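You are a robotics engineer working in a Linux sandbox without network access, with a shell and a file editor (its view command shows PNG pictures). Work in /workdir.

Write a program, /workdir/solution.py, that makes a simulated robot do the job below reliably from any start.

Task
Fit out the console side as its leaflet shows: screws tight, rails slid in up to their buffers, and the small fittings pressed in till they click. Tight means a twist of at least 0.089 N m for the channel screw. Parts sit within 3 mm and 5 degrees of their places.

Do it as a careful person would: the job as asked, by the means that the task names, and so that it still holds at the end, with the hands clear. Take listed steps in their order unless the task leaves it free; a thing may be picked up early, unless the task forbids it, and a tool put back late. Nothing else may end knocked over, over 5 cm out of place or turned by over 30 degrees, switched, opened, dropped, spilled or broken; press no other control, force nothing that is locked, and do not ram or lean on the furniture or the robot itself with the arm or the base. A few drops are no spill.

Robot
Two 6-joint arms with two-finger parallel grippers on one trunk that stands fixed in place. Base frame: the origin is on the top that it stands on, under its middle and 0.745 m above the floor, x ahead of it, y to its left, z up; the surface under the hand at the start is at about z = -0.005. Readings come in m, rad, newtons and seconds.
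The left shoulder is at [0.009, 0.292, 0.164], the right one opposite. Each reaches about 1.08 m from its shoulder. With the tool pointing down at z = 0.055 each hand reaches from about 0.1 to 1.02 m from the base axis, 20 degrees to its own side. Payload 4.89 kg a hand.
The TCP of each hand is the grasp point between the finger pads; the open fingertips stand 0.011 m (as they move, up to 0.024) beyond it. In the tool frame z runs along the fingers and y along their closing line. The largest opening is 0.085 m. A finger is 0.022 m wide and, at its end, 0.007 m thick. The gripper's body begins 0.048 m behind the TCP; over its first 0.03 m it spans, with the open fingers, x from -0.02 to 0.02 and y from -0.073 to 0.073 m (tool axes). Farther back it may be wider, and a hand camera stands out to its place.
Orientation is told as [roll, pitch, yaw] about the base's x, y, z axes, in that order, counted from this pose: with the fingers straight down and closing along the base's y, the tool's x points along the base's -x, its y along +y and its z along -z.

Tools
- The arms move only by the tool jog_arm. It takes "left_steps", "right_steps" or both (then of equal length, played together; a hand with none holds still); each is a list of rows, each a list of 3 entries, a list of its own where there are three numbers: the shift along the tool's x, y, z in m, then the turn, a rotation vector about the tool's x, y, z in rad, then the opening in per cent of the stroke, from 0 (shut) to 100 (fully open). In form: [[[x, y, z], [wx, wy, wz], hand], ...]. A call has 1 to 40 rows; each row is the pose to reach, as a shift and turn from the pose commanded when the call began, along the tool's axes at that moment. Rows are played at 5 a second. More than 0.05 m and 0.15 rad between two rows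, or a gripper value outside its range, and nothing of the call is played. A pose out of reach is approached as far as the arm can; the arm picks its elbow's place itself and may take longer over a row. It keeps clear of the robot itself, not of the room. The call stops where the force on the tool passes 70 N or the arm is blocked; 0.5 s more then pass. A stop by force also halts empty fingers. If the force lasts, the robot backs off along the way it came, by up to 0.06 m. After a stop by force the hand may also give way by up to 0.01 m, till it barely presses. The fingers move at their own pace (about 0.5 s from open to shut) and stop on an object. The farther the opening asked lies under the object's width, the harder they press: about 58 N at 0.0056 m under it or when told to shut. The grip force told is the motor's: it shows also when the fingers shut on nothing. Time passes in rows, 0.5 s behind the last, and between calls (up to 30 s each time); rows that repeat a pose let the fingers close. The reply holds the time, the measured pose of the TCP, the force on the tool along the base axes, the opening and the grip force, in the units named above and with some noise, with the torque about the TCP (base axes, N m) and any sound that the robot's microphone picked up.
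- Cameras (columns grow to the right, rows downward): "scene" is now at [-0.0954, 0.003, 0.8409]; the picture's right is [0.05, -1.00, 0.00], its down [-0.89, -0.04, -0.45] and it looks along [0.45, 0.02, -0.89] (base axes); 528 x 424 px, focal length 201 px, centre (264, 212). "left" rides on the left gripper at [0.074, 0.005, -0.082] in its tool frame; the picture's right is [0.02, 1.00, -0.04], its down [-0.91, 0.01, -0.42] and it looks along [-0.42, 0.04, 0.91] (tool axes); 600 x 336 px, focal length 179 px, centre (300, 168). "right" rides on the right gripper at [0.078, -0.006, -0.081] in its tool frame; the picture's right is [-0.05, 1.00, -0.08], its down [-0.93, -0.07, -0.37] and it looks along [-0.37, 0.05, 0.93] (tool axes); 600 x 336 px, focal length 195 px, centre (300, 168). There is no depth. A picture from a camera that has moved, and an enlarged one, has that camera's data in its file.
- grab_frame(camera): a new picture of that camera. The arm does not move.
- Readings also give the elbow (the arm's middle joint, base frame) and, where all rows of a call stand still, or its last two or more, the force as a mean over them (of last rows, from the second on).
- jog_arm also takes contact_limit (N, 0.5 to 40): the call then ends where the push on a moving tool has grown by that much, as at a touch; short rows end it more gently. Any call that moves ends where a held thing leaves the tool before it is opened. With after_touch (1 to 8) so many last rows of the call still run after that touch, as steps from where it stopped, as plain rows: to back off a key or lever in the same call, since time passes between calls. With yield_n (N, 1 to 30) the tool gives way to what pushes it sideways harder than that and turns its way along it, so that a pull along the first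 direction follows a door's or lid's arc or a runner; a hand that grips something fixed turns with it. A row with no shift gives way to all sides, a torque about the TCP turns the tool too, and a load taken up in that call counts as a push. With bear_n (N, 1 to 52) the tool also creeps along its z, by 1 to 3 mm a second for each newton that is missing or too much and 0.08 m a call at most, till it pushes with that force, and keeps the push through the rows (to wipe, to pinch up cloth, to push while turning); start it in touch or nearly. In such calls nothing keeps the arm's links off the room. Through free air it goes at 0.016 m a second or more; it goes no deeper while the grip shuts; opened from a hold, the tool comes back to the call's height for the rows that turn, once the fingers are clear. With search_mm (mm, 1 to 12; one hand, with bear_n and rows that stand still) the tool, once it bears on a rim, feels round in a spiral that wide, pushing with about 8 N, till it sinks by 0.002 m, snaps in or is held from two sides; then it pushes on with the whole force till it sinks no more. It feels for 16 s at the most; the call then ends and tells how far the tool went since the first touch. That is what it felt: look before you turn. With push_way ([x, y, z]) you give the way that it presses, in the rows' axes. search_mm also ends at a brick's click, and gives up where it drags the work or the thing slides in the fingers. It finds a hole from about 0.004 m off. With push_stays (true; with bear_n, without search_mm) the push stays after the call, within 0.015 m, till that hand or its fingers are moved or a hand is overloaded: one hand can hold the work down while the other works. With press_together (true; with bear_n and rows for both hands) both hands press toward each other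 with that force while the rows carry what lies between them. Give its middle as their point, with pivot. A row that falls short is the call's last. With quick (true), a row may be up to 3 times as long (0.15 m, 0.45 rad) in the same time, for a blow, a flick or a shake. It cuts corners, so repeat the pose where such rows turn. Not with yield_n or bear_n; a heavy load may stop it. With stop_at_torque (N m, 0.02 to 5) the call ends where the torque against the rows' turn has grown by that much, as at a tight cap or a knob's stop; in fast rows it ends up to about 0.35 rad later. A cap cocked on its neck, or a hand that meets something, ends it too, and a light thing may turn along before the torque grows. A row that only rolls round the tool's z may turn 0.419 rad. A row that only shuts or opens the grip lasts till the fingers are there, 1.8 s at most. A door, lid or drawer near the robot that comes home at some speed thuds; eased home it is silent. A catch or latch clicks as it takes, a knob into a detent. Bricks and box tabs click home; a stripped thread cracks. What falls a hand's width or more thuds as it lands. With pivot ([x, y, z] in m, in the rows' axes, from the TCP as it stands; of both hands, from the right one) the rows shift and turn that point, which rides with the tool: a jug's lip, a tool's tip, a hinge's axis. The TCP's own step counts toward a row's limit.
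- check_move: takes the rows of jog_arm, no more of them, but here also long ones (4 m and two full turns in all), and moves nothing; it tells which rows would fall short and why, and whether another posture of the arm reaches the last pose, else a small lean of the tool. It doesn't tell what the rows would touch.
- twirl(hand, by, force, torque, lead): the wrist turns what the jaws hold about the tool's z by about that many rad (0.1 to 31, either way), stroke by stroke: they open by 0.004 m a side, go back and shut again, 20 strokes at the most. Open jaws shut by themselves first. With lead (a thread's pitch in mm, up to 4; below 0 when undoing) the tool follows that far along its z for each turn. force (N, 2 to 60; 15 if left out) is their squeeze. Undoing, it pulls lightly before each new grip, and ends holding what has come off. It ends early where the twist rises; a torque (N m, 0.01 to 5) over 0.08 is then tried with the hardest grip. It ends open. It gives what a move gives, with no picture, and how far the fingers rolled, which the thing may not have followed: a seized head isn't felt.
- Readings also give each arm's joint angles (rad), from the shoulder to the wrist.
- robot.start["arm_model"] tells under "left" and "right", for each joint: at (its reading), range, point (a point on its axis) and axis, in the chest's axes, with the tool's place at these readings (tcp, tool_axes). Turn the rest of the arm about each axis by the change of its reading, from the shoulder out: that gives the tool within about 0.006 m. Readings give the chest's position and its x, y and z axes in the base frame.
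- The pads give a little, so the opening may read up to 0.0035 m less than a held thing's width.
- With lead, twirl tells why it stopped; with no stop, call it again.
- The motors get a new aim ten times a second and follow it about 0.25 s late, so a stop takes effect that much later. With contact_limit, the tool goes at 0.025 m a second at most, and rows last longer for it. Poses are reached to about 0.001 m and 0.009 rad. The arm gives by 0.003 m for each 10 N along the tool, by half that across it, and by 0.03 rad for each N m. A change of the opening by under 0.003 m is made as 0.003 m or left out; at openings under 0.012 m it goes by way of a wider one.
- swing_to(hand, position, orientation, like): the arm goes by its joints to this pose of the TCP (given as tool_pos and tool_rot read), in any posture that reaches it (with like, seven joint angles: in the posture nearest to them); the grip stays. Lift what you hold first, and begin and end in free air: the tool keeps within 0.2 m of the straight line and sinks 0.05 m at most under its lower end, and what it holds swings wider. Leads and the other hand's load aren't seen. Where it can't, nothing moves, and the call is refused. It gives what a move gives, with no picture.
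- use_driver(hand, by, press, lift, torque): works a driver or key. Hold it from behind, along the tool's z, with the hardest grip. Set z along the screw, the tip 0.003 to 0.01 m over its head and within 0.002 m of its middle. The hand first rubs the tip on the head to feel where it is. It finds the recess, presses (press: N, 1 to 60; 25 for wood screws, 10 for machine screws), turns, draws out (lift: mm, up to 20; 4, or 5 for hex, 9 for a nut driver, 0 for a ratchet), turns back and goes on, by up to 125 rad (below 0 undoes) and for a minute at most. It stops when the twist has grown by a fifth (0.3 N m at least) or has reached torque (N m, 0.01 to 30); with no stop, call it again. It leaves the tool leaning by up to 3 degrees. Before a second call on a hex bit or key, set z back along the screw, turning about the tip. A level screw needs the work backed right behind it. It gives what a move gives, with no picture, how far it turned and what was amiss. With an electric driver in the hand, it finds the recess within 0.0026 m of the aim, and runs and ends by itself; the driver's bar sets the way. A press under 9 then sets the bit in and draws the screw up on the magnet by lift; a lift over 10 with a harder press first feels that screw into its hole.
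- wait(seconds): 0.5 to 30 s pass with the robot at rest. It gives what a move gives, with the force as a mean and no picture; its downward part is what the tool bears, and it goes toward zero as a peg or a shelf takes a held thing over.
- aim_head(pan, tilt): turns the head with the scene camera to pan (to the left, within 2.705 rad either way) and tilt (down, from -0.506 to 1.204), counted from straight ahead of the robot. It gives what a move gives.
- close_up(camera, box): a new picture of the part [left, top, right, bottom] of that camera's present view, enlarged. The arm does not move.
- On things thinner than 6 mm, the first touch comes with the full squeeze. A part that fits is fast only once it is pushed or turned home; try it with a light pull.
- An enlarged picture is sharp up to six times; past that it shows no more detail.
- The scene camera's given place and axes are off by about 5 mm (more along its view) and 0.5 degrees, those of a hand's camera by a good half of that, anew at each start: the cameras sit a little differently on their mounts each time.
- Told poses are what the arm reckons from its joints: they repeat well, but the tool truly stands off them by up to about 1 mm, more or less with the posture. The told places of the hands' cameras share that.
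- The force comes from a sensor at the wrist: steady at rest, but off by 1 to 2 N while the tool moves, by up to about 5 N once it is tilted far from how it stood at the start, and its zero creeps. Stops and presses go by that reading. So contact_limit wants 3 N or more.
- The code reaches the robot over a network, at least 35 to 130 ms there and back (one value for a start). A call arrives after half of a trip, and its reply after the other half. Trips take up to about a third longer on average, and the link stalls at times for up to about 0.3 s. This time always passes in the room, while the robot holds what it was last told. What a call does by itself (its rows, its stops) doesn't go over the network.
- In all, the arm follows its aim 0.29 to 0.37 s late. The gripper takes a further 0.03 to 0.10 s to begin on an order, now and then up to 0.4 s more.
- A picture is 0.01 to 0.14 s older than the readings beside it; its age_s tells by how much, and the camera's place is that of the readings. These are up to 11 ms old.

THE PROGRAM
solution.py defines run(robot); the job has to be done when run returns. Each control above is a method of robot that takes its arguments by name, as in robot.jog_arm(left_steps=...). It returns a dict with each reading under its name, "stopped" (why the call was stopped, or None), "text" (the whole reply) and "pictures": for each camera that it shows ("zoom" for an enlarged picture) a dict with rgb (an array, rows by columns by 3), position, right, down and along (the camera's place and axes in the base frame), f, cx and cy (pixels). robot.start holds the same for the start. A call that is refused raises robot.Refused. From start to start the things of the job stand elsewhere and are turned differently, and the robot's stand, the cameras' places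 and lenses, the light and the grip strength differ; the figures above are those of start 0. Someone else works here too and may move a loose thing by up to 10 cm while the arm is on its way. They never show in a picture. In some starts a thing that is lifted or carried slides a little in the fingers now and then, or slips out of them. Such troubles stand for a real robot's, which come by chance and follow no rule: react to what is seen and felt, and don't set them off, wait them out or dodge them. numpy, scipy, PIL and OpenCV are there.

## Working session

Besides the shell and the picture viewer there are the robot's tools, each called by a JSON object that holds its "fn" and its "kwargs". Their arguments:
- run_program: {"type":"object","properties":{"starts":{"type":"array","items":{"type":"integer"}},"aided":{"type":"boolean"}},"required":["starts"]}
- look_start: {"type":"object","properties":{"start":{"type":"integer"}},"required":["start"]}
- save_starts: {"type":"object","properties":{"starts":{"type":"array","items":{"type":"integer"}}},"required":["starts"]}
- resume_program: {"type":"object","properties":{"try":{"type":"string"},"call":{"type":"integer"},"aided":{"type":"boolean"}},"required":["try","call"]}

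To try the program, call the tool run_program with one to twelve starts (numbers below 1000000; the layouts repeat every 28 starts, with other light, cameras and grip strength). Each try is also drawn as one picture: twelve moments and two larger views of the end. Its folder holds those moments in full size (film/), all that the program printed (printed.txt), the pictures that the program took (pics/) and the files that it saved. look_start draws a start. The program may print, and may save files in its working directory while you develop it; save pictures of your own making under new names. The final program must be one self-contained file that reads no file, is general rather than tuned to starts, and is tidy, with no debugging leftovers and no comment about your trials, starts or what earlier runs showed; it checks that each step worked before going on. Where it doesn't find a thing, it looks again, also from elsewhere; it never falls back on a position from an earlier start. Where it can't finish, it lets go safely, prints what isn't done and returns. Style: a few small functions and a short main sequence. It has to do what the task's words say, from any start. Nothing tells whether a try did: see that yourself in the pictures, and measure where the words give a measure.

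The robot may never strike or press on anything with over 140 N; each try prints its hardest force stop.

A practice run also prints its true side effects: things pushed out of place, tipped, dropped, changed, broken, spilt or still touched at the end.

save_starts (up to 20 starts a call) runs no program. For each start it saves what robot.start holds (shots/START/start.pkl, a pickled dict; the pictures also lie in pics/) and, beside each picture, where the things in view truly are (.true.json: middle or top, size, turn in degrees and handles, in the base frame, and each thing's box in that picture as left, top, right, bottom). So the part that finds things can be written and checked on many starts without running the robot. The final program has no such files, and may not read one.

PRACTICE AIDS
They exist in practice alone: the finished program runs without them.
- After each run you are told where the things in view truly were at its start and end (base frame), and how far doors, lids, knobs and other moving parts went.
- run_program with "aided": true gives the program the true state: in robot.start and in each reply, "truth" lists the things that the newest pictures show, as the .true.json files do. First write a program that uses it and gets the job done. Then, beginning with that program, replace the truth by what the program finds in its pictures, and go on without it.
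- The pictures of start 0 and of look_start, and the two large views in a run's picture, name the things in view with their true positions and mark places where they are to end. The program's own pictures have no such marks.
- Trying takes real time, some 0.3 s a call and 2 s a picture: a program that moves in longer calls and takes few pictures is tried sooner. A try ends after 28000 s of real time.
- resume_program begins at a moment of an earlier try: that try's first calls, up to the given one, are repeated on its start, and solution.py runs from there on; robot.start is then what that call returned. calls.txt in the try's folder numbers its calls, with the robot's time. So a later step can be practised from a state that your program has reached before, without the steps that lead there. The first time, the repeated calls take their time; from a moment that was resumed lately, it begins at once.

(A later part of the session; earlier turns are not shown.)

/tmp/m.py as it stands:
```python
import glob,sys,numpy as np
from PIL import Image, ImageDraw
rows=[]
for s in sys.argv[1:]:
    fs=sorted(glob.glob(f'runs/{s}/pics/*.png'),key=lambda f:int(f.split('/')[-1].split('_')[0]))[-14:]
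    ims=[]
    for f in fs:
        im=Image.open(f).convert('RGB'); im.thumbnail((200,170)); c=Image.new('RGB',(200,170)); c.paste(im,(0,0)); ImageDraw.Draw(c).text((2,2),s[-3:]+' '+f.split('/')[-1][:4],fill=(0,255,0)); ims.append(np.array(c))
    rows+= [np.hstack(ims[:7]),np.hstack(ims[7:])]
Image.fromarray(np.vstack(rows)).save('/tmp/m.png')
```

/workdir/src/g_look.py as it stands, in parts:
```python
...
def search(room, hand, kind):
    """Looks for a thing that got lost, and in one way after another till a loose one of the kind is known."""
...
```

```bash
cd /workdir
cat src/h_fetch.py; cat src/f_room.py
```

```text
# ---------------------------------------------------------------- fetching things

RAIL_LET_GO = 120  # how far short of its seat the fingers leave a rail
FREE_SPOTS = ((120, -88), (-55, -95), (55, -95), (120, 88), (-55, 95), (55, 95), (128, 0))  # on the panel
RESTS = {  # the pitches and spins at which to put down a thing that cannot be righted in one go, the best first
    SCREW: [(pitch, ROUND) for pitch in (78, 120, 60, 150, 180)],
    DOWEL: [(pitch, ROUND) for pitch in (90, 120, 60, 150)],
    BUFFER: [(pitch, (0, 90, 180, 270)) for pitch in (90, 120, 60, 180)],
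    CLIP: [(pitch, (90, 270)) for pitch in (90, 120, 60, 180)] + [(90, (0, 180))],
    CATCH: [(90, (180,)), (90, (0,)), (90, (90, 270)), (171, (0, 180)), (135, (90, 270)), (45, (90, 270))],
}


def hold_at(x, tips, width, lean=0.0, side=0.0):
    """The tool's pose in a thing's frame, with the fingertips at x and at the level `tips`."""
    return (shift(x, 0, tips + 6 * abs(np.sin(np.radians(lean)))) @ turn(y=lean) @ turn(z=side)
            @ shift(z=tip_reach(width)) @ DOWN)


def way_in(kind, seat):
    """The first and the last pose of a thing as the fingers put it in."""
    if kind is RAIL:
        return [seat @ shift(x, 0, 0.5) for x in (-240, -RAIL_LET_GO)]
    return [shift(z=z) @ seat for z in (30, 0 if kind.long else 0.4 * kind.entry - 1)]


@dataclasses.dataclass(eq=False)
class Grasp:
    cost: float
    thing: Thing
    pose: np.ndarray  # the thing's, turned as suits the hold
    hold: np.ndarray  # the tool's pose in the thing's frame
    width: float
    opening: float
    square: bool = True  # the pads lie flat on the thing, so that it keeps its posture

    def way(self):
        """The tool's poses before, at and after the grip."""
        tool = self.pose @ self.hold
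        return tool @ shift(z=-60), tool, tool @ shift(z=-60) if self.opening == STROKE else shift(z=70) @ tool


def usual_grasps(thing):
    """Grasps from above. The last ones are for a thing close to the robot's foot: with the pads' corners, and from wide open."""
    kind, pose = thing.kind, thing.pose
    if kind.turns == ROUND and not thing.stray:  # so that one of the spins points straight off the right arm's foot
        pose = pose @ turn(z=np.angle(complex(*pose[:2, 3] - SHOULDER[:2] * (1, -1)), deg=True) - heading(pose))
    for (choice, x), rise, lean, side in itertools.product(
            enumerate(kind.spots), (0, 3), kind.leans, (0,) if 180 in kind.turns else (0, 180)):
        camera_low = max(0, (lean if side else -lean) - 20)
        cost = abs(lean) + 3 * camera_low + 6 * choice + 8 * rise
        ways = [(cost, hold_at(x, kind.tips + rise, kind.width, lean, side), kind.width + 10)]
        if abs(lean) > 20 and not (rise or camera_low):
            corner = hold_at(x + 2.5 * np.sign(lean), kind.tips - 1, kind.width, lean, side)
            ways.append((cost + 500, corner, kind.width + 10))
            ways += [(cost + 1000 + abs(skew), turn(z=skew) @ corner, STROKE)
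                     for skew in ((0, -3, 4, 7) if kind.turns == ROUND else (0,))]
        for (cost, hold, opening), spin in itertools.product(ways, kind.turns):
            yield Grasp(cost, thing, pose @ turn(z=spin), hold, kind.width, opening)


def odd_grasps(room, thing):
    """Grasps of a thing that lies anyhow or in a tight spot: along any level axis, from low down, near the pads' corners."""
    kind = thing.kind
    poses = [thing.pose] + [thing.pose @ kind.end_for_end] * (kind is DOWEL)
    levels = [kind.tips + 4] + [kind.middle[2], kind.bounds[0][2] + 4] * thing.stray
    for pose, (rank, level) in itertools.product(poses, enumerate(levels)):
        for (choice, axis), side in itertools.product(enumerate([*pose[:3, :3].T, *room.panel[:3, :2].T]), (1, -1)):
            if abs(axis[2]) > 0.4:
                continue
            axis, nub = side * axis, apply(pose, (0, 0, level))
            span = (apply(pose, kind.corners) - nub) @ axis
            frame = (shift(*nub + axis * (span.max() + span.min()) / 2) @ turn(z=np.degrees(np.arctan2(-axis[0], axis[1])))
                     @ turn(x=np.degrees(np.arcsin(axis[2]))))
            width, square = np.ptp(span), choice < 2 or kind.turns == ROUND and abs(axis @ pose[:3, 2]) < 0.07
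            for lean, aside, deep in itertools.product((0, 15, -15, 30, -30, 45, -45, 60, 70), range(-8, 9, 4), (6, 4, 2.5)):
                tool = frame @ turn(y=lean) @ shift(aside, 0, tip_reach(width) - deep) @ DOWN
                cost = (200 + max(lean, -2 * lean) / 2 + 3 * abs(aside) - 8 * deep
                        + 30 * rank + 50 * choice * (not square))
                yield Grasp(cost, thing, pose, inv(pose) @ tool, width, width + 8, square)


def grasps(room, hand, things):
    """The grasps of the things that leave room for the hand, the handiest first."""
    options = []
    for rank, thing in enumerate(sorted(things, key=lambda thing: gap(thing.pose, hand.aim)[0])):
        odd = not thing.kind.long and (thing.stray or thing.kind in (CATCH, CLIP))
        for grasp in [*(usual_grasps(thing) if thing.pose[2, 2] > 0.8 else ()), *(odd_grasps(room, thing) if odd else ())]:
            yaw = heading(turn(z=40 + 40 * hand.side) @ grasp.pose @ grasp.hold @ DOWN)
            alike = [abs(miss.pose @ miss.hold - grasp.pose @ grasp.hold).max(0) < (0.3, 0.3, 0.3, 8) for miss in room.misses]
            grasp.cost += abs(yaw) / 12 + 3 * rank + 300 * sum(map(all, alike))
            options.append(grasp)
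    for grasp in sorted(options, key=lambda grasp: grasp.cost):
        way = grasp.way()
        if all(room.spare(hand, tool, opening, grasp.thing, stretch=8 * (grasp.opening == STROKE)) >= 0
               for tool, opening in [(way[1], grasp.width)] + [(tool, grasp.opening) for tool in way]):
            yield grasp


def way_to_hub(room, hand, kind):
    """The way up and over the panel, from where plans are tried out."""
    hub = shift(*room.panel[:3, 3] + (0, 0, kind.tips + 130)) @ hand.neutral
    return room.above(hand, hand.aim, hub), hub


def round_about(pose, leeway):
    return [shift(*offset) @ pose for offset in leeway * box(2, 2, (0,))]


def first_plan(room, hand, things, places):
    """The handiest grasp by which the arm can take one of the things to one of the places, and that place."""
    kind, refused = things[0].kind, set()
    steep, (top, neutral) = 0.25 if kind is DRIVER else 0.66, way_to_hub(room, hand, kind)
    for grasp in grasps(room, hand, things):
        ways = [[pose @ grasp.hold for pose in way_in(kind, place)] for place in places]
        spares = [min(3, *(room.spare(hand, tool, grasp.width + 6, grasp.thing) for tool in way))
                  if way[0][2, 2] < -steep and (grasp.square or place[2, 2] < 0.9) else -1 for place, way in zip(places, ways)]
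        turns = [gap(place, grasp.pose)[1] + 0.1 * abs(heading(turn(z=70 * hand.side) @ way[0] @ DOWN))
                 for place, way in zip(places, ways)]
        best = np.argmin([np.inf if spare < 0 else angle - 40 * spare for spare, angle in zip(spares, turns)])
        taking, putting = grasp.way(), ways[best]
        postures = np.round([taking[0][:3, :3], putting[0][:3, :3]], 1).tobytes()
        if spares[best] < 0 or grasp.thing.stray and postures in refused:
            continue
        hub_out, hub_in = (shift(*(neutral - tool)[:3, 3]) @ tool for tool in (taking[0], putting[0]))
        if abs(hand.width - grasp.opening) > 3:
            hand.grip(grasp.opening)
        if hand.reaches(top, neutral, hub_out, taking[0], *round_about(taking[1], 0.6 if grasp.opening == STROKE else 1.2),
                        *taking[1:], hub_out, hub_in, *round_about(putting[0], 8) * (kind is RAIL), *putting):
            return grasp, places[best]
        refused.add(postures)
    return None


def lying_at(kind, place, pitch, spins):
    """The poses of a thing that rests on a place with its top pitched toward the place's x."""
    poses = [turn(y=pitch) @ turn(z=spin) @ shift(*-kind.middle) for spin in spins]
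    return [place @ shift(z=-apply(pose, kind.corners)[:, 2].min()) @ pose for pose in poses]


def plan_detour(room, hand, thing, seats):
    """A plan to put a stray thing in its socket, or else on the panel so that it can be taken on from there."""
    kind = thing.kind
    sockets = [shift(z=kind.sunk / 3) @ pose @ turn(z=a) for pose in room.sockets[:2] for a in {0, 180, *kind.turns}]
    plan = sockets and first_plan(room, hand, [thing], sockets)
    if plan or not any(grasps(room, hand, [thing])):
        return plan
    places = []
    for (x, y), yaw in itertools.product(FREE_SPOTS, (-135, 180, -90, 135, -45, 90, 0)):
        place = room.panel @ shift(x, y) @ turn(z=yaw)
        laid = [Thing(kind, lying_at(kind, place @ turn(z=a), *RESTS[kind][0])[0], stray=True) for a in (-6, 6)]
        if gap(place, thing.pose)[0] > 30 and all(first_plan(room, hand, [one], seats + sockets) for one in laid):
            places.append(place)
        if len(places) == 3:
            break
    for rest, place in itertools.product(RESTS[kind], places):
        plan = plan or first_plan(room, hand, [thing], lying_at(kind, place, *rest))
    return plan


def plan_grasp(room, hand, kind, seat):
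    """Chooses a loose thing, a stray one first, with a grasp and a goal for it, and opens the fingers."""
    top, hub = way_to_hub(room, hand, kind)
    if not hand.reaches(top, hub):
        room.travel(hand, hub)
    strays, seats = [thing for thing in room.loose(kind) if thing.stray], [seat @ turn(z=a) for a in kind.turns]
    others = [thing for thing in room.loose(kind) if not thing.stray]
    plan = strays and (first_plan(room, hand, strays, seats) or not kind.long and plan_detour(room, hand, strays[0], seats))
    plan = plan or others and first_plan(room, hand, others, seats)
    if plan:
        plan[0].thing.pose, hand.opening = plan[0].pose, plan[0].opening
    return plan or (None, None)


def take(room, hand, grasp):
    """Closes in on a thing, watching that it stays, and grips it. Tells whether the hand has it."""
    thing, hold, kind = grasp.thing, grasp.hold, grasp.thing.kind
    over = kind.bounds[1][2] - kind.tips
    way = room.way(hand, thing.pose @ hold @ shift(z=-over - 45), level=kind.tips + 70)
    if not way:
        room.misses.append(grasp)
        return False
    hand.move(*way, rows=3)
    for back, tolerance in ((over + 5, 5.0), (0, 2.0)):
        before = thing.pose
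        if not (spot(room, hand, thing) or thing.stray or kind is DOWEL):  # of these, the grip tells
            room.dismiss(thing)
            return False
        distance, angle = gap(before @ shift(*hold[:3, 3] * kind.long), thing.pose @ shift(*hold[:3, 3] * kind.long))
        if distance > tolerance or angle > (4 if thing.stray else 2) * tolerance:
            thing.jumps += 1
            if thing.jumps > 2:
                room.dismiss(thing)
            return False
        touched = hand.jog(thing.pose @ hold @ shift(z=-back), contact_limit=10, step=4.5, rows=2 * bool(back))
        if (touched or not back) and gap(thing.pose @ hold, hand.pose)[0] > 2.5:
            room.misses.append(grasp)
            if thing.stray:
                room.dismiss(thing)
            return False
    hand.grip(grasp.width + 4)
    hand.grip(0)
    room.dismiss(thing)
    if abs(hand.width + 0.3 - grasp.width) > 2 if grasp.square else hand.width < 3:
        hand.grip(max(hand.width + 8, grasp.opening))
        room.misses.append(grasp)
        return False
    held = inv(hold)
    held[[0, 2], 3] = apply(inv(hand.pose), thing.pose[:3, 3])[[0, 2]]
    hand.load = Load(kind, held, hand.width, thing.pose)
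    return True


def in_seat(hand, seat):
    return gap(hand.load_pose, seat)[0] < hand.load.kind.entry + 2


def is_caught(hand):
    """Whether the load holds against a light pull."""
    start = hand.aim
    hand.jog(shift(z=4 + 0.3 * max(0, hand.read("contact_force")[2])) @ start, step=1, rows=3)
    caught = hand.read("contact_force")[2] < -2.5
    hand.jog(start, step=1.5)
    return caught


def draw_out(hand):
    """Lifts the load out of its holder: straight up, or else giving way toward the wrist as little as may be."""
    kind, back = hand.load.kind, -hand.aim[:2, 2] / max(norm(hand.aim[:2, 2]), 0.1)
    for give in (0, 3, 4, 5, 6, 8, 10):
        way = [shift(*share * give * back, z) @ hand.aim
               for share, z in ((0.7, 0.4 * kind.entry), (1, kind.entry), (4, kind.entry + 10))]
        if hand.reaches(*in_steps([hand.aim] + way, 5)):
            break
    else:
        raise Trouble(f"the {kind.name} cannot be lifted")
    hand.move(*way, step=5)
    if kind is DOWEL and hand.load.home[2, 2] > 0.99:  # the socket keeps its foot back, which tilts it
        top = shift(*apply(hand.load_pose, 2 * kind.middle))
        hand.load.pose = inv(hand.pose) @ top @ turn(*1.7 * give * back[::-1] * (-1, 1)) @ inv(top) @ hand.load_pose


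def release(hand):
    hand.grip(hand.width + 7)
    hand.load = None


def set_down(room, hand, place):
    """Lets go of the load in its socket or on a resting place, and looks how it has come to lie."""
    kind = hand.load.kind
    room.travel(hand, hand.with_load_at(shift(z=kind.entry + 12) @ place), step=25)
    hand.jog(hand.with_load_at(shift(z=-1) @ place), contact_limit=5, step=1.5)
    if place[2, 2] > 0.99 and not kind.long:
        hand.feel_for_hole(4)
    release(hand)
    hand.back_off()
    room.lost = not locate(room, hand, kind, place @ shift(*kind.middle))


def fetch(room, hand, kind, seat):
    """Takes a thing for the seat, first moving it if it cannot be held as it lies. Gives the pose that it is to get."""
    for _ in range(12):
        search(room, hand, kind)
        grasp, goal = plan_grasp(room, hand, kind, seat)
        if not grasp:
            room.lost = any(thing.stray for thing in room.loose(kind))
            room.forget(kind)
            room.forget(DOWEL)
            break
        if not take(room, hand, grasp):
            hand.back_off()
            continue
        room.lost = True  # until it is put somewhere
        if not grasp.thing.stray:
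            room.sockets.append(grasp.thing.pose)
        for_seat = gap(goal, seat)[0] < 1
        if not (for_seat and in_seat(hand, seat) and is_caught(hand)):  # else it would take the panel along
            draw_out(hand)
        if for_seat:
            return goal
        set_down(room, hand, goal)
    raise Trouble(f"the {kind.name} cannot be gripped")


def check_load(hand):
    """Looks how the thing sits in the fingers, where it may have slid."""
    hand.check_grip()
    kind, guess = hand.load.kind, hand.load_pose
    view = hand.look(apply(guess, kind.corners), 15)
    grip = guess @ shift(*apply(inv(hand.load.pose), (0, 0, tip_reach(hand.width) - 4)))
    spreads = (((0, 0.6, 0.5, 0, 3, 0.6), (10, 0.6, 4, 0, 4, 0.6), (0, -8, 8, -16, 16)) if kind.long
               else ((0, 0.3, 0.4, 0, 0, 0), (0, 0.3, 5, 0, 0, 0)))
    pose, clear = refit(kind, [view], guess, grip, *spreads)
    slide, ray = (pose - guess)[:3, 3], (grip - view.pose)[:3, 3]
    across_view = norm(np.cross(slide, ray)) / norm(ray)
    if clear > PLAIN and (kind.long or clear > 0.8 and across_view > max(1.3, 0.25 * norm(slide))):
        hand.load.pose = inv(hand.pose) @ pose


# ---------------------------------------------------------------- the arms in the room

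COLUMNS = [(*SHOULDER[:2], (60, 100, 240, 300), (92, 65, 65, -100)),  # x, y, levels and radii of an arm's foot
           (30, 285, (60, 110, 620, 700), (-50, 60, 60, -100))]  # and of its upper arm when parked


def arm_shape(side, tool, opening):
    """The arm and its hand as balls (x, y, z, radius), and the spare to the ends of its reach in mm."""
    base, axis = SHOULDER * (1, side, 1), tool[:3, 2]
    wrist = tool[:3, 3] - 242 * axis
    radius = norm((wrist - base)[:2])
    pan = np.arctan2(*(wrist - base)[1::-1]) + side * np.arcsin(134 / max(radius, 134))
    out, left = np.array([np.cos(pan), np.sin(pan), 0]), np.array([-np.sin(pan), np.cos(pan), 0])
    inward, back = -side * left, np.cross(left, axis)
    back /= norm(back)
    forearm_end = wrist + 100 * back - 127 * inward
    span = complex((forearm_end - base) @ out, forearm_end[2] - base[2])
    lift = np.angle(span) + np.arccos(min((425 ** 2 - 392 ** 2 + abs(span) ** 2) / (850 * abs(span)), 1))
    elbow = base + 425 * (np.cos(lift) * out + (0, 0, np.sin(lift))) + 7 * inward
    arm = [(*elbow, 48), (*elbow + 20 * inward, 65), (*forearm_end - (0, 0, 50), 45), (*wrist + 50 * back, 50)]
    arm += [(*forearm_end + way * inward, 52) for way in (-20, 30, 80, 127)]
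    arm += [(*forearm_end + share * (elbow - forearm_end), 48) for share in (0.15, 0.3, 0.45)]
    half, tip = opening / 2, tip_reach(opening)
    finger = [(x, half + 3, tip - z, 3.5) for x in (-7.5, 0, 7.5) for z in (3.5, 12, 20, 28)]
    finger += [(x, half + 3, tip - 1, 1) for x in (-10, 10)]
    finger += [(x, half + y, tip - z, 6) for x in (-4, 4) for y, z in ((7, 12), (7.5, 19), (8, 26))]
    finger += [(x, y, tip - z, 7) for x in (-13, 13) for y, z in ((half + 6, 44), (half + 15, 44), (0.6 * half + 10, 60))]
    finger += [(0, half + 9, tip - 38, 13), (0, half + 16, tip - 53, 16), (0, 0.6 * half + 36, tip - 70, 17),
               (0, 0.2 * half + 52, tip - 85, 18), (0, 35, -90, 25)]
    hand = np.array([(x, way * y, z, r) for x, y, z, r in finger for way in (1, -1)]
                    + [(0, 0, z, 47) for z in (-100, -140, -190, -242)] + [(84, 0, -92, 32), (50, 0, -120, 30)])
    roll = np.degrees(np.arccos(np.clip(back @ tool[:3, 0], -1, 1)))
    balls = np.vstack([arm, np.c_[apply(tool, hand[:, :3]), hand[:, 3]]])
    off_other = [norm(balls[:, :2] - (x, -side * y), axis=1) - balls[:, 3] - np.interp(balls[:, 2], levels, radii)
                 for x, y, levels, radii in COLUMNS]
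    return balls, min(800 - abs(span), radius - 190, 168 - roll, np.min(off_other))


@dataclasses.dataclass(eq=False)
class Thing:
    kind: Kind
    pose: np.ndarray
    fitted: bool = False
    margin: float = 0.0  # to be kept round it
    stray: bool = False  # it has fallen, or was put aside
    jumps: int = 0  # how often it was not where the last look had it


class Room:
    """The workplace round the panel, and the things seen in it."""

    FIXTURES = {"bench": ((-2000, -2000, -500), (2000, 2000, -PANEL_TOP)),
                "side wall": ((600, -2000, -500), (2000, 2000, 2000)),
                "back wall": ((-2000, 430, -500), (2000, 2000, 2000)),
                "jig": ((-167, -137, -500), (167, 137, -18)),
                "near stops": ((-167, -137, -500), (167, -76, -8)),
                "far stops": ((-167, 76, -500), (167, 137, -8)),
                "panel": ((-150, -120, -500), (150, 120, 0)),
                "tray": ((195, -139, -500), (435, 40, TRAY_TOP))}

    def __init__(self, panel, head_error=np.eye(4)):
        self.panel, self.things = panel, []
        self.head_error = head_error  # from where the head camera has a thing to where it is
        self.dismissed = []  # things that are no longer there, or were not at a closer look
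        self.misses = []  # grasps that did not get their thing
        self.sockets = []  # the poses from which things were drawn in the present step
        self.lost = False  # a thing has got out of sight
        self.lookouts = []  # poses of the left hand, each with its view as the present step began

    def loose(self, kind):
        return [thing for thing in self.things if thing.kind is kind and not thing.fitted]

    def emptied(self, pose):
        """Whether a thing was drawn from here in the present step."""
        return any(gap(pose, socket)[0] < 4 for socket in self.sockets)

    def dismiss(self, thing):
        self.things.remove(thing)
        if thing.stray:
            self.lost = True
        else:
            self.dismissed.append(thing)

    def forget(self, kind):
        """Drops what is known of the loose things of a kind, and of where they are not."""
        self.things = [thing for thing in self.things if thing.fitted or thing.kind is not kind]
        self.dismissed = [thing for thing in self.dismissed if thing.kind is not kind]

    def look(self, hand, points, margin=12):
        view = hand.look(points, margin)
        view.screens += [planes_of(box(*np.transpose(self.FIXTURES[name]))) @ inv(self.panel)
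                         for name in ("jig", "panel", "tray")]
        view.screens += [planes_of(box(*np.transpose(solid))) @ inv(thing.pose) for thing in self.things
                         if thing.fitted and thing.kind is CHANNEL for solid in CHANNEL.boxes]
        return view

    def clearance(self, balls, without=None):
        """How far the balls keep off everything but the one thing."""
        blocks = [(self.panel, *bounds) for bounds in self.FIXTURES.values()]
        blocks += [(thing.pose, low - thing.margin, high + thing.margin)
                   for thing in self.things if thing is not without for low, high in thing.kind.boxes]
        poses, low, high = (np.array(column, float) for column in zip(*blocks))
        local = (balls[:, :3] - poses[:, None, :3, 3]) @ poses[:, :3, :3]
        outside = np.maximum(low[:, None] - local, local - high[:, None])
        return (norm(np.maximum(outside, 0), axis=2) + np.minimum(outside.max(2), 0) - balls[:, 3]).min()

    def afloat(self, kind, pose):
        """How far a thing at this pose keeps off everything else."""
        return self.clearance(np.c_[apply(pose, kind.corners), 0 * kind.corners[:, 0]])

    def spare(self, hand, tool, opening, without=None, stretch=0.0):
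        balls, reach = arm_shape(hand.side, tool, opening)
        return min(reach + stretch, self.clearance(balls, without))

    def spare_along(self, hand, path, stretch):
        """The least room on the way, against what its ends have."""
        poses = [blend(a, b, share) for a, b in zip([hand.aim] + path, path)
                 for share in np.linspace(0, 1, 2 + int(gap(a, b)[0] / 20 + gap(a, b)[1] / 10))]
        checks = [[self.spare(hand, pose, max(hand.width, hand.opening), stretch=stretch) for pose in poses]]
        if hand.load:
            points = hand.load.kind.outline
            checks.append([self.clearance(np.c_[apply(pose @ hand.load.pose, points), np.full(len(points), 12)])
                           for pose in poses])
        return min(min(spares) - min(0, spares[0], spares[-1]) for spares in checks)

    def above(self, hand, pose, neutral):
        """A pose as high as the neutral one: straight over the pose, or else as little as may be toward the neutral."""
        tops = [blend(at_height(pose, max(pose[2, 3], neutral[2, 3])), neutral, share) for share in (0, 0.1, 0.2, 0.4)]
        return next((top for top in tops if self.spare(hand, top, hand.opening) > 0), tops[0])

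    def way(self, hand, goal, level=75.0):
        """A free way to the goal, if there is one, with the TCP at least `level` over the panel in between.

        It leads straight up and down if it can, else aslant by way of the panel's middle.
        """
        for (stretch, slant), rise in itertools.product(((0, 0), (30, 0), (30, 0.3), (30, 0.8)), (0, 50, 120, 220)):
            neutral = shift(*self.panel[:3, 3] + (0, 0, level + rise)) @ hand.neutral
            first, last = (self.above(hand, pose, neutral) for pose in (hand.aim, goal))
            first = blend(first, neutral, slant)
            middle = shift(*self.panel[:2, 3], (first[2, 3] + last[2, 3]) / 2)
            as_first, neutral, as_last = (middle @ shift(*-pose[:3, 3]) @ pose for pose in (first, neutral, last))
            for via in ([], [as_first, as_last], [as_first, neutral, as_last]):
                way = [first, *via, last, goal]
                if self.spare_along(hand, way, stretch) > -1 and hand.reaches(*way):
                    return way
        return None

    def travel(self, hand, goal, level=75.0, step=35.0):
        way = self.way(hand, goal, level)
        if not way:
            raise Trouble(f"the {hand.name} arm has no free way")
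        hand.move(*way, step=step, rows=3)

    def face(self, hand, target, distance, tilts=(0, 15, 30), yaws=(0, -45, -90, 45, -135, 90), show=None):
        """Brings the hand's camera before the target at one of the tilts and yaws. Tells whether it could.

        Of points that it is to show, it gets as many as it can into the picture.
        """
        tools = [shift(*target) @ turn(z=yaw * hand.side) @ turn(y=-tilt) @ shift(z=distance)
                 @ turn(y=slant) @ DOWN @ shift(*-hand.mount[:3, 3])
                 for tilt, yaw, slant in itertools.product(tilts, yaws, (10, 22))]
        if show is not None:
            tools.sort(key=lambda tool: -in_sight(hand.view_from(tool), show).sum())
        for tool in tools:
            way = self.spare(hand, tool, hand.opening) > 3 and self.way(hand, tool)
            if way:
                hand.move(*way, rows=3)
                return True
        return False
```

```bash
cd /workdir && python3 /tmp/m.py 084_start616; tail -150 runs/084_start616/calls.txt | awk '{printf "%s:%s ", $1,$4}'
```

```text
1514:jog_arm 1515:close_up 1516:check_move 1517:jog_arm 1518:close_up 1519:check_move 1520:jog_arm 1521:close_up 1522:check_move 1523:jog_arm 1524:close_up 1525:check_move 1526:jog_arm 1527:check_move 1528:check_move 1529:jog_arm 1530:close_up 1531:jog_arm 1532:check_move 1533:check_move 1534:check_move 1535:jog_arm 1536:close_up 1537:jog_arm 1538:close_up 1539:jog_arm 1540:jog_arm 1541:jog_arm 1542:jog_arm 1543:jog_arm 1544:check_move 1545:jog_arm 1546:close_up 1547:check_move 1548:jog_arm 1549:close_up 1550:check_move 1551:jog_arm 1552:close_up 1553:check_move 1554:jog_arm 1555:close_up 1556:check_move 1557:jog_arm 1558:close_up 1559:check_move 1560:jog_arm 1561:close_up 1562:check_move 1563:jog_arm 1564:check_move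 1565:check_move 1566:check_move 1567:check_move 1568:check_move 1569:check_move 1570:check_move 1571:check_move 1572:check_move 1573:check_move 1574:check_move 1575:check_move 1576:check_move 1577:check_move 1578:jog_arm 1579:check_move 1580:check_move 1581:jog_arm 1582:close_up 1583:jog_arm 1584:close_up 1585:jog_arm 1586:check_move 1587:wait 1588:jog_arm 1589:check_move 1590:jog_arm 1591:close_up 1592:check_move 1593:jog_arm 1594:close_up 1595:check_move 1596:jog_arm 1597:close_up 1598:check_move 1599:jog_arm 1600:close_up 1601:check_move 1602:jog_arm 1603:close_up 1604:check_move 1605:jog_arm 1606:close_up 1607:check_move 1608:jog_arm 1609:close_up 1610:check_move 1611:jog_arm 1612:close_up 1613:check_move 1614:jog_arm 1615:close_up 1616:check_move 1617:jog_arm 1618:close_up 1619:check_move 1620:jog_arm 1621:close_up 1622:check_move 1623:jog_arm 1624:close_up 1625:check_move 1626:jog_arm 1627:close_up 1628:check_move 1629:jog_arm 1630:close_up 1631:check_move 1632:jog_arm 1633:close_up 1634:check_move 1635:jog_arm 1636:check_move 1637:check_move 1638:check_move 1639:check_move 1640:check_move 1641:check_move 1642:check_move 1643:check_move 1644:check_move 1645:check_move 1646:check_move 1647:check_move 1648:check_move 1649:check_move 1650:jog_arm 1651:check_move 1652:check_move 1653:check_move 1654:jog_arm 1655:close_up 1656:jog_arm 1657:close_up 1658:jog_arm 1659:check_move 1660:wait 1661:wait 1662:jog_arm 1663:jog_arm 
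```

View /tmp/m.png

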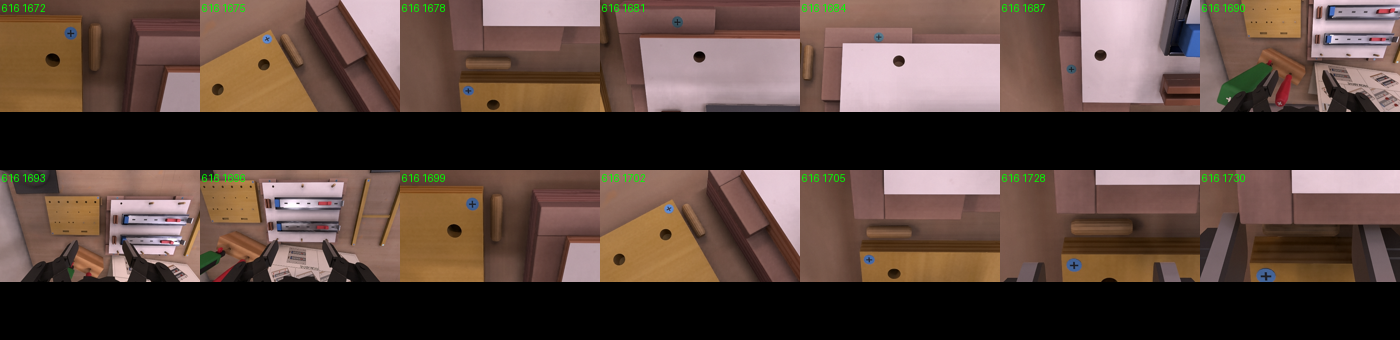

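```bash
cd /workdir && grep -n "def zooms" -A12 dev/off.py; awk '$1>=760{printf "%s:%s ", $1,substr($4,1,2)}' runs/084_start616/calls.txt | sed -E 's/([0-9]+:ch )+/. /g' | fold -w 220; cat src/g_look.py | sed -n 1,80p
```

```text
78:def zooms(run):
79-    L=sorted((int(re.search(r'(\d+)_zoom.png',f).group(1)),f) for f in glob.glob(f'runs/{run}/pics/*_zoom.png'))
80-    C=[int(l.split()[0]) for l in open(f'runs/{run}/calls.txt') if 'close_up' in l]
81-    return dict(zip(C[::-1],[f for _,f in L][::-1]))
760:cl 761:jo 762:cl 763:jo 764:jo 765:jo 766:jo 767:jo . 771:jo 772:cl 773:jo 774:cl 775:jo 776:jo 777:jo . 779:jo . 781:jo 782:cl 783:jo 784:jo 785:jo 786:jo 787:jo 788:jo 789:jo 790:jo . 792:jo 793:jo 794:jo 795:jo 79
6:jo 797:jo 798:jo 799:jo 800:jo 801:jo . 803:jo . 807:jo 808:cl 809:jo 810:cl 811:jo 812:jo 813:jo . 815:jo . 817:jo 818:cl 819:jo 820:jo 821:jo 822:jo 823:jo 824:jo 825:jo 826:jo . 828:jo 829:jo 830:jo 831:jo 832:jo 83
3:jo 834:jo 835:jo 836:jo 837:jo 838:jo . 840:jo 841:cl . 843:jo 844:cl . 846:jo 847:cl . 849:jo 850:cl . 852:jo 853:cl . 855:jo 856:cl . 858:jo 859:cl . 861:jo 862:cl . 864:jo 865:cl . 867:jo 868:cl . 870:jo 871:cl . 87
3:jo 874:cl . 876:jo 877:cl . 879:jo 880:cl . 882:jo 883:cl . 885:jo 886:cl . 888:jo 889:cl . 891:jo 892:cl . 894:jo 895:cl . 897:jo 898:cl . 900:jo 901:cl . 903:jo 904:cl . 906:jo 907:cl . 909:jo 910:cl . 912:jo 913:cl 
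. 915:jo 916:cl . 918:jo 919:cl . 921:jo . 938:jo 939:cl 940:jo 941:cl 942:jo . 960:jo 961:cl 962:jo 963:cl 964:jo . 982:jo 983:cl 984:jo 985:cl 986:jo . 988:jo 989:cl . 991:jo 992:cl . 994:jo 995:cl . 997:jo 998:cl . 10
00:jo 1001:cl . 1003:jo 1004:cl . 1006:jo . 1021:jo . 1025:jo 1026:cl 1027:jo 1028:cl 1029:jo . 1031:jo . 1046:jo . 1049:jo 1050:cl 1051:jo 1052:cl 1053:jo . 1055:wa 1056:jo . 1058:jo 1059:cl . 1061:jo 1062:cl . 1064:jo 
1065:jo 1066:cl . 1068:jo 1069:cl . 1071:jo 1072:cl . 1074:jo 1075:cl . 1077:jo 1078:cl . 1080:jo 1081:cl . 1083:jo 1084:cl . 1086:jo 1087:cl . 1089:jo 1090:jo 1091:cl . 1093:jo 1094:cl . 1096:jo 1097:cl . 1099:jo 1100:c
l . 1102:jo 1103:cl . 1105:jo . 1110:jo 1111:cl 1112:jo 1113:cl 1114:jo 1115:jo 1116:jo 1117:jo 1118:jo . 1120:jo 1121:cl . 1123:jo 1124:cl . 1126:jo . 1129:jo 1130:cl 1131:jo 1132:cl 1133:jo 1134:jo 1135:jo 1136:jo 1137
:jo . 1139:jo 1140:cl . 1142:jo 1143:cl . 1145:jo . 1148:jo 1149:cl 1150:jo 1151:cl 1152:jo 1153:jo 1154:jo 1155:jo 1156:jo . 1158:jo 1159:cl . 1161:jo 1162:cl . 1164:jo 1165:cl . 1167:jo 1168:cl . 1170:jo 1171:jo 1172:c
l . 1174:jo 1175:cl . 1177:jo 1178:cl . 1180:jo 1181:cl . 1183:jo 1184:cl . 1186:jo 1187:cl . 1189:jo 1190:cl . 1192:jo 1193:cl . 1195:jo 1196:cl . 1198:jo 1199:cl . 1201:jo 1202:cl . 1204:jo 1205:cl . 1207:jo . 1222:jo 
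. 1225:jo 1226:cl 1227:jo 1228:cl 1229:jo . 1231:wa 1232:jo . 1234:jo 1235:cl . 1237:jo 1238:cl . 1240:jo 1241:cl . 1243:jo 1244:cl . 1246:jo 1247:cl . 1249:jo 1250:cl . 1252:jo . 1267:jo . 1271:jo 1272:cl 1273:jo 1274:c
l 1275:jo . 1277:wa 1278:jo . 1280:jo 1281:cl . 1283:jo 1284:cl . 1286:jo 1287:cl . 1289:jo 1290:cl . 1292:jo 1293:cl . 1295:jo 1296:cl . 1298:jo 1299:cl . 1301:jo 1302:cl . 1304:jo 1305:cl . 1307:jo . 1310:jo 1311:cl 13
12:jo . 1316:jo 1317:cl 1318:jo 1319:cl 1320:jo 1321:jo 1322:jo 1323:jo 1324:jo . 1326:jo 1327:cl . 1329:jo 1330:cl . 1332:jo 1333:cl . 1335:jo 1336:cl . 1338:jo 1339:cl . 1341:jo 1342:cl . 1344:jo . 1359:jo . 1363:jo 13
64:cl 1365:jo 1366:cl 1367:jo . 1369:jo . 1384:jo . 1387:jo 1388:cl 1389:jo . 1391:jo . 1406:jo . 1409:jo 1410:cl 1411:jo 1412:cl 1413:jo . 1415:jo 1416:cl . 1418:jo 1419:cl . 1421:jo 1422:cl . 1424:jo 1425:cl . 1427:jo 
1428:cl . 1430:jo 1431:cl . 1433:jo . 1438:jo 1439:cl 1440:jo 1441:cl 1442:jo 1443:jo 1444:jo 1445:jo 1446:jo . 1448:jo 1449:cl . 1451:jo 1452:cl . 1454:jo 1455:cl . 1457:jo 1458:cl . 1460:jo 1461:cl . 1463:jo 1464:cl . 
1466:jo 1467:cl . 1469:jo 1470:cl . 1472:jo . 1487:jo . 1490:jo 1491:cl 1492:jo 1493:cl 1494:jo . 1496:wa 1497:jo . 1499:jo 1500:cl . 1502:jo 1503:cl . 1505:jo 1506:cl . 1508:jo 1509:cl . 1511:jo 1512:cl . 1514:jo 1515:c
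l . 1517:jo 1518:cl . 1520:jo 1521:cl . 1523:jo 1524:cl . 1526:jo . 1529:jo 1530:cl 1531:jo . 1535:jo 1536:cl 1537:jo 1538:cl 1539:jo 1540:jo 1541:jo 1542:jo 1543:jo . 1545:jo 1546:cl . 1548:jo 1549:cl . 1551:jo 1552:cl 
. 1554:jo 1555:cl . 1557:jo 1558:cl . 1560:jo 1561:cl . 1563:jo . 1578:jo . 1581:jo 1582:cl 1583:jo 1584:cl 1585:jo . 1587:wa 1588:jo . 1590:jo 1591:cl . 1593:jo 1594:cl . 1596:jo 1597:cl . 1599:jo 1600:cl . 1602:jo 1603
:cl . 1605:jo 1606:cl . 1608:jo 1609:cl . 1611:jo 1612:cl . 1614:jo 1615:cl . 1617:jo 1618:cl . 1620:jo 1621:cl . 1623:jo 1624:cl . 1626:jo 1627:cl . 1629:jo 1630:cl . 1632:jo 1633:cl . 1635:jo . 1650:jo . 1654:jo 1655:c
l 1656:jo 1657:cl 1658:jo . 1660:wa 1661:wa 1662:jo 1663:jo 

# ---------------------------------------------------------------- looking for things

RACK = ((-560, -300, -500), (-170, 300, RACK_TOP))
TRAY = ((207, -127, -500), (423, 28, TRAY_TOP))  # the part of it that has sockets
OVER_RACK = [((-335, -60), (-335, 90)), ((-380, 10), (-290, -120)), ((-290, 150), (-250, 0))]  # pairs of standpoints
OVER_TRAY = [((350, -60), (210, -60)), ((250, -130), (300, 10)), ((170, -90), (310, -110))]


def head_views(room, hand, x):
    """Enlarged views of the bench behind the panel over a span of x: from the head as it stands, then turned aside."""
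    for pan in (None, 0.2, -0.2):
        if pan:
            hand.robot.aim_head(pan=pan, tilt=1.0)
        wide = View(hand.robot.grab_frame(camera="scene")["pictures"]["scene"])
        area = wide.box_round(apply(inv(room.head_error) @ room.panel, box(x, (50, 330), (-PANEL_TOP, 200))), 4)
        picture = hand.robot.close_up(camera="scene", box=area)["pictures"]["zoom"]
        yield View(picture, inv(wide.told) @ room.head_error @ wide.told, hand.white)


def find_leaflet(room, hand):
    feet = [room.panel @ shift(x, y, -PANEL_TOP) for x in (-200, -100, 0) for y in (160, 230)]
    for view in head_views(room, hand, (-430, 220)):
        pose, clear = clearest(fit(LEAFLET, [view], foot @ turn(x=-28), foot, (60, 40, 0, 0, 0, 8)) for foot in feet)
        if clear > FAINT:
            room.things.append(Thing(LEAFLET, pose, margin=8))
            return
    raise Trouble("the leaflet is not to be seen")


def find_driver(room, hand):
    """Notes where the driver stands, and how its stand is turned."""
    for view in head_views(room, hand, (120, 520)):
        pose, clear = clearest(find(DRIVER, [view], room.panel, Room.FIXTURES["bench"], shift(z=6), 4))
        if clear > FAINT:
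            pose, _ = clearest(fit(STAND, [view], pose @ turn(z=a), pose, (4, 4, 0, 0, 0, 20)) for a in ROUND[::2])
            room.things = [thing for thing in room.things if thing.kind not in (STAND, DRIVER)]
            room.things += [Thing(kind, pose, margin=8) for kind in (STAND, DRIVER)]
            return
    raise Trouble("the driver is not to be seen")


def overlap(kind, pose, other):
    """Whether a thing at this pose would stand in the other one."""
    for inner, outer, (low, high) in ((pose @ shift(*kind.middle), other.pose, other.kind.bounds),
                                      (other.pose @ shift(*other.kind.middle), pose, kind.bounds)):
        local = apply(inv(outer), inner[:3, 3])
        if np.all((local > low - (6, 6, 15)) & (local < high + (6, 6, 15))):
            return True
    return False


def views_of(room, hand, ground, standpoints):
    """Views of the rack or the tray from standpoints in the panel's frame."""
    (x, y), top = np.transpose(ground)[:2], ground[1][2]
    for standpoint in standpoints:
        below = room.panel @ shift(*standpoint, top)
        if ground is RACK:
            if room.face(hand, below[:3, 3], 330):
                yield room.look(hand, apply(below, box(420, 420, 0)))
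        else:
            grid = apply(room.panel, list(itertools.product(np.linspace(*x, 6), np.linspace(*y, 4), [top + 10])))
            if room.face(hand, below[:3, 3], 240, show=grid):
                yield room.look(hand, grid, 26)


def survey(room, hand, ground, standpoints, kinds, least=FAINT):
    """Looks at a ground from two standpoints, and notes the things that were missing, the clearest first."""
    hand.opening = STROKE
    views, finds = list(views_of(room, hand, ground, standpoints)), []
    for kind in kinds * (len(views) == 2):
        rest, count = shift(z=-kind.sunk), len(SEATS[kind])
        area = Room.FIXTURES["tray"] if kind is BUFFER else ground  # it has no socket, and may lie at the very edge
        found = [result for pair in (views, views[::-1])
                 for result in find(kind, pair[:1] if kind.long else pair, room.panel, area, rest, 3 * count + 4)]
        found += best_row(found, count) if kind.turns == ROUND else []
        finds += [(clear, kind, pose) for pose, clear in found if clear > least * (2.3 if kind.long else 1)]
    finds.sort(key=lambda result: (result[1].turns == ROUND, room.emptied(result[2]), -result[0]))
    for _, kind, pose in finds:
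```

```bash
cd /workdir && cat > /tmp/m2.py <<'E'
import glob,re,numpy as np
from PIL import Image, ImageDraw
run='084_start616'
L=sorted((int(re.search(r'(\d+)_zoom.png',f).group(1)),f) for f in glob.glob(f'runs/{run}/pics/*_zoom.png'))
C=[int(l.split()[0]) for l in open(f'runs/{run}/calls.txt') if 'close_up' in l]
Z=dict(zip(C[::-1],[f for _,f in L][::-1]))
ims=[]
for n in (913,939,941,1111,1113,1130,1132,1151,1317,1319,1441,1538):
    im=Image.open(Z[n]).convert('RGB').resize((350,196)); ImageDraw.Draw(im).text((2,2),str(n),fill=(0,255,0)); ims.append(np.array(im))
Image.fromarray(np.vstack([np.hstack(ims[i:i+4]) for i in (0,4,8)])).save('/tmp/m2.png')
E
python3 /tmp/m2.py; sed -n 80,260p src/g_look.py
```

```text
    for _, kind, pose in finds:
        in_socket = not (kind.long or kind is BUFFER)  # the others may have been put where something else was
        known = (any(overlap(kind, pose, other) for other in room.things + room.dismissed * in_socket)
                 or any(other.kind is kind and gap(other.pose, pose)[0] < 6 for other in room.dismissed))
        if not known and sum(thing.kind is kind for thing in room.things) < len(SEATS[kind]):
            room.things.append(Thing(kind, pose))


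def novelty(before, now, level):
    """How far each pixel lies outside the colours that an earlier view from the same place has round it, from 0 to 1."""
    pixels = np.dstack(np.meshgrid(*map(np.arange, now.size)))
    old, new = colours_at(before, now.on_level(pixels, level)), cv2.GaussianBlur(now.rgb, (0, 0), 0.9)
    old *= np.median((new + 1) / (old + 1), axis=(0, 1))
    beyond = np.maximum(0, np.maximum(new - cv2.dilate(old, None), cv2.erode(old, None) - new))
    contrast = (beyond.sum(2) / ((old + new).sum(2) + 60)) ** 2
    return contrast / (contrast + 0.025 ** 2) * now.shows(pixels, 4)


def silhouette(view, kind, pose):
    """A picture that is 1 on and close round a thing, and 0 elsewhere."""
    corners = np.int32(np.clip(view.project(apply(pose, kind.corners)), -2000, 2000))
    return cv2.dilate(cv2.fillConvexPoly(np.zeros(view.rgb.shape[:2]), cv2.convexHull(corners), 1), np.ones((13, 13)))


def frame_of(points):
    """A level frame in the middle of the points, with x along them."""
    offsets = (points - points.mean(0))[:, :2] @ (1, 1j)
    return shift(*points.mean(0)) @ turn(z=np.angle((offsets ** 2).sum(), deg=True) / 2)


def changes(room, hand, kind):
    """Places at which something new has turned up since the step began, each with a score: about 2 where it is plain."""
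    x, y = np.meshgrid(np.arange(-520, 560, 1.5), np.arange(-300, 300, 1.5))
    ground = np.max([np.where((x > low[0]) & (x < high[0]) & (y > low[1]) & (y < high[1]), high[2], -500)
                     for low, high in Room.FIXTURES.values()], axis=0)
    places = np.array([apply(room.panel, np.dstack([x, y, ground + z])) for z in (5, 12, 19, 26)])
    signs, hand.opening = 0, STROKE
    for tool, before in room.lookouts:
        room.travel(hand, tool)
        now = hand.glance()
        new = novelty(before, now, room.panel[2, 3]) * (0.4 + 0.6 * likeness(kind, cv2.GaussianBlur(now.rgb, (0, 0), 0.8)))
        for pose in [thing.pose for thing in room.things if thing.kind is kind] + room.sockets * (not kind.long):
            new *= 1 - 0.6 * silhouette(now, kind, pose)
        signs += now.sample(np.float32(new), now.project(places))
    scores = np.array([cv2.GaussianBlur(level, (0, 0), kind.width / 4) for level in signs])
    best, level = scores.max(0), scores.argmax(0)
    spots = []
    for peak in map(tuple, np.argwhere((best > 0.3) & (best == cv2.dilate(best, np.ones((int(1.5 * kind.width),) * 2))))):
        patches = cv2.connectedComponents(np.uint8(best > 0.5 * best[peak]))[1]
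        patch = patches == patches[peak]
        spot = frame_of(places[level[peak]][patch])
        known = any(gap(at_height(spot, 0), at_height(thing.pose, 0))[0] < 8 for thing in room.things if thing.kind is kind)
        if best[patch].max() == best[peak] and (best[peak] > 1.15 or not known):
            misses = sum(norm(spot[:3, 3] - apply(miss.pose, kind.middle)) < 12 for miss in room.misses)
            spots.append((spot, best[peak] * 0.85 ** misses * (1 if y[peak] < 160 else 0.7)))
    return sorted(spots, key=lambda spot: -spot[1])


def postures(kind):
    """Turns in steps of 45 degrees that leave a thing looking different each."""
    shapes = {}
    for yaw, pitch, spin in itertools.product(range(0, 360, 45), range(0, 181, 45), range(0, 360, 90)):
        posture = turn(z=yaw) @ turn(y=pitch) @ turn(z=spin) @ shift(*-kind.middle)
        shapes.setdefault(frozenset(map(tuple, np.round(apply(posture, kind.corners) + 0.0123, 1))), posture)
    return list(shapes.values())


def weight(room, kind, views, pose, clear):
    """How much speaks for a thing at this pose: nothing if it is one of those known, or sunk in anything but a hole."""
    axis = np.linspace(0.4, 1.6, 7)[:, None] * kind.middle if kind.turns == ROUND else kind.middle[None]
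    if any(norm(apply(pose, axis)[:, None] - apply(thing.pose, axis), axis=2).min() < 0.7 * kind.width
           for thing in room.things if thing.kind is kind):
        return 0.0
    sunk = -Room(room.panel).afloat(kind, pose) - kind.sunk * (abs(pose[2, 2]) > 0.95)
    sunk *= not room.emptied(pose)
    return clear * np.interp(sunk, (1.5, 6), (1, 0)) * sum(len(Trace(kind, pose, view, 0.35).points) for view in views)


def any_pose(room, kind, views, place):
    """The pose and clearness of a thing that lies anyhow about a place."""
    if kind.long:
        guesses = [place @ turn(z=yaw) @ shift(x, 0, z) for yaw in (0, 180) for x in range(-60, 61, 30) for z in (-7, 6)]
        spread = (15, 6, 6, 12, 5, 5)
    else:
        offsets = [(0, 0, 0), (0, 0, 8)] + [(6, 0, 3), (-6, 0, 3), (0, 6, 3), (0, -6, 3)] * (kind is DOWEL)
        guesses = [shift(*place[:3, 3] + offset) @ posture for offset in offsets for posture in postures(kind)]
        spread = 3 * (3 + kind.size / 10,) + (20, 20, 20)
    found = []
    for share in (1, 1, 0.4):
        for guess in guesses:
            result = fit(kind, views, guess, guess @ shift(*kind.middle), np.multiply(spread, share))
            astray = norm((apply(result[0], kind.middle) - place[:3, 3])[:2]) / (8 + kind.size / 4)
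            found.append((weight(room, kind, views, *result) / (1 + astray ** 2), *result))
        found.sort(key=lambda result: -result[0])
        guesses = [result[1] for result in found[:6]]
    return found[0][1:] if found[0][0] > 0 else (None, 0.0)


def shows_hole(room, hand, pose):
    """Whether a buffer at this pose has its hole in what would be its top."""
    top = pose @ shift(z=BUFFER.bounds[1][2])
    toward = np.degrees(np.arctan2(-top[1, 2], -top[0, 2]))
    tilt, yaw = (40, toward) if abs(toward + 30) < 90 else (-40, toward % 360 - 180)
    room.face(hand, top[:3, 3], 160, *([] if top[2, 2] > 0.7 else [(tilt, 0.6 * tilt), (yaw, yaw - 30, yaw + 30)]))
    view = room.look(hand, apply(pose, BUFFER.corners))
    middle, round_it = (colours_at(view, apply(top, rod(diameter, (0,)))).mean() for diameter in (1.5, 10))
    return abs(np.log(middle / round_it)) > 0.15


def locate(room, hand, kind, place):
    """Looks at a place from three sides and notes the thing that lies there. Tells whether one does."""
    point, views = place[:3, 3], []
    sides = (((22, 12), (0, -30, 30)), ((-22, -12), (0, -30, 30)), ((25, -25, 12), (-90, -60, 90)),
             ((40, 30), (-45, -20)), ((40, 25), (30, 60, 10)))
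    for extra, (tilts, yaws) in itertools.product((0, 90), sides):
        if len(views) < 3 and room.face(hand, point, 140 + 0.7 * kind.size + extra, tilts, yaws):
            views.append(room.look(hand, point + box(*3 * [kind.size + 20]) * (1, 1, 0.2)))
    pose, clear = any_pose(room, kind, views, place) if len(views) > 1 else (None, 0.0)
    if clear < 0.88 * kind.sure or room.afloat(kind, pose) > 12:
        return False
    if kind is BUFFER and shows_hole(room, hand, pose) or kind is DOWEL and pose[2, 2] < 0:
        pose = pose @ kind.end_for_end
    if kind.turns == ROUND:  # puts y level
        pose = pose @ turn(z=np.degrees(np.arctan2(pose[2, 1], pose[2, 0])))
    afloat = room.afloat(kind, pose)
    room.things.append(Thing(kind, shift(z=-afloat * (abs(afloat) < 2)) @ pose, stray=True))
    return True


def find_stray(room, hand, kind, least):
    """Looks for a thing where the workplace has changed by at least that score. Tells whether it found one."""
    for place, score in changes(room, hand, kind)[:3]:
        if score > least and locate(room, hand, kind, place):
            if not room.loose(DOWEL) and apply(inv(room.panel), place[:3, 3])[0] > 150:  # they may be in the way
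                survey(room, hand, TRAY, OVER_TRAY[0], [DOWEL])
            return True
    return False


def search(room, hand, kind):
    """Looks for a thing that got lost, and in one way after another till a loose one of the kind is known."""
    ground, pairs = (RACK, OVER_RACK) if kind.long else (TRAY, OVER_TRAY)
    if room.lost and not find_stray(room, hand, kind, 0.6 if kind in (BUFFER, CATCH) else 1.15):
        room.things += [Thing(kind, pose) for pose in room.sockets[-1:]]  # it may have fallen back
    room.lost = False
    for standpoints, least in zip(pairs + pairs[:1], (1.15, 0.8, 0.5, 0.3)):
        if not room.loose(kind):
            survey(room, hand, ground, standpoints, [kind], min(FAINT, 0.2 + least / 6))
        if room.loose(kind) or find_stray(room, hand, kind, least):
            return
        if least < 1:
            room.forget(kind)
    room.dismissed = []  # so that a fresh search passes over no place
    raise Trouble(f"no {kind.name} is to be seen")


def spot(room, hand, thing):
    """Looks at a thing from near and corrects its pose. Tells whether it is there."""
    kind, guesses = thing.kind, [thing.pose]
    view = room.look(hand, apply(thing.pose, kind.corners))
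    frame = shift(*apply(thing.pose, kind.middle)) @ turn(z=heading(thing.pose))
    spins_unseen = kind.turns == ROUND and abs(thing.pose[2, 2]) > 0.95
    doubt = 3 if thing.stray or spins_unseen else 8  # these were found from more than one side
    spread = np.array((50, 8, 0, 0, 0, 5) if kind.long else (doubt, doubt, 0, 0, 0, 0 if spins_unseen else 20))
    if 180 not in kind.turns and not thing.stray:
        guesses.append(thing.pose @ turn(z=180))
    fits = [refit(kind, [view], guess, frame, np.minimum(spread, 3), spread) for guess in guesses]
    pose, clear = fits[-1] if fits[-1][1] > fits[0][1] + 0.08 else fits[0]  # end on, it may look alike either way round
    if kind.long:
        pose, clear = refit(kind, [view], pose, pose @ shift(*kind.middle), (1, 1, 0, 0, 0, 1), (4, 4, 6, 15, 4, 1))
    seen = clear > kind.sure * (1.3 if kind.long and not thing.stray else 1)
    if seen:
        thing.pose = pose
    return seen
```

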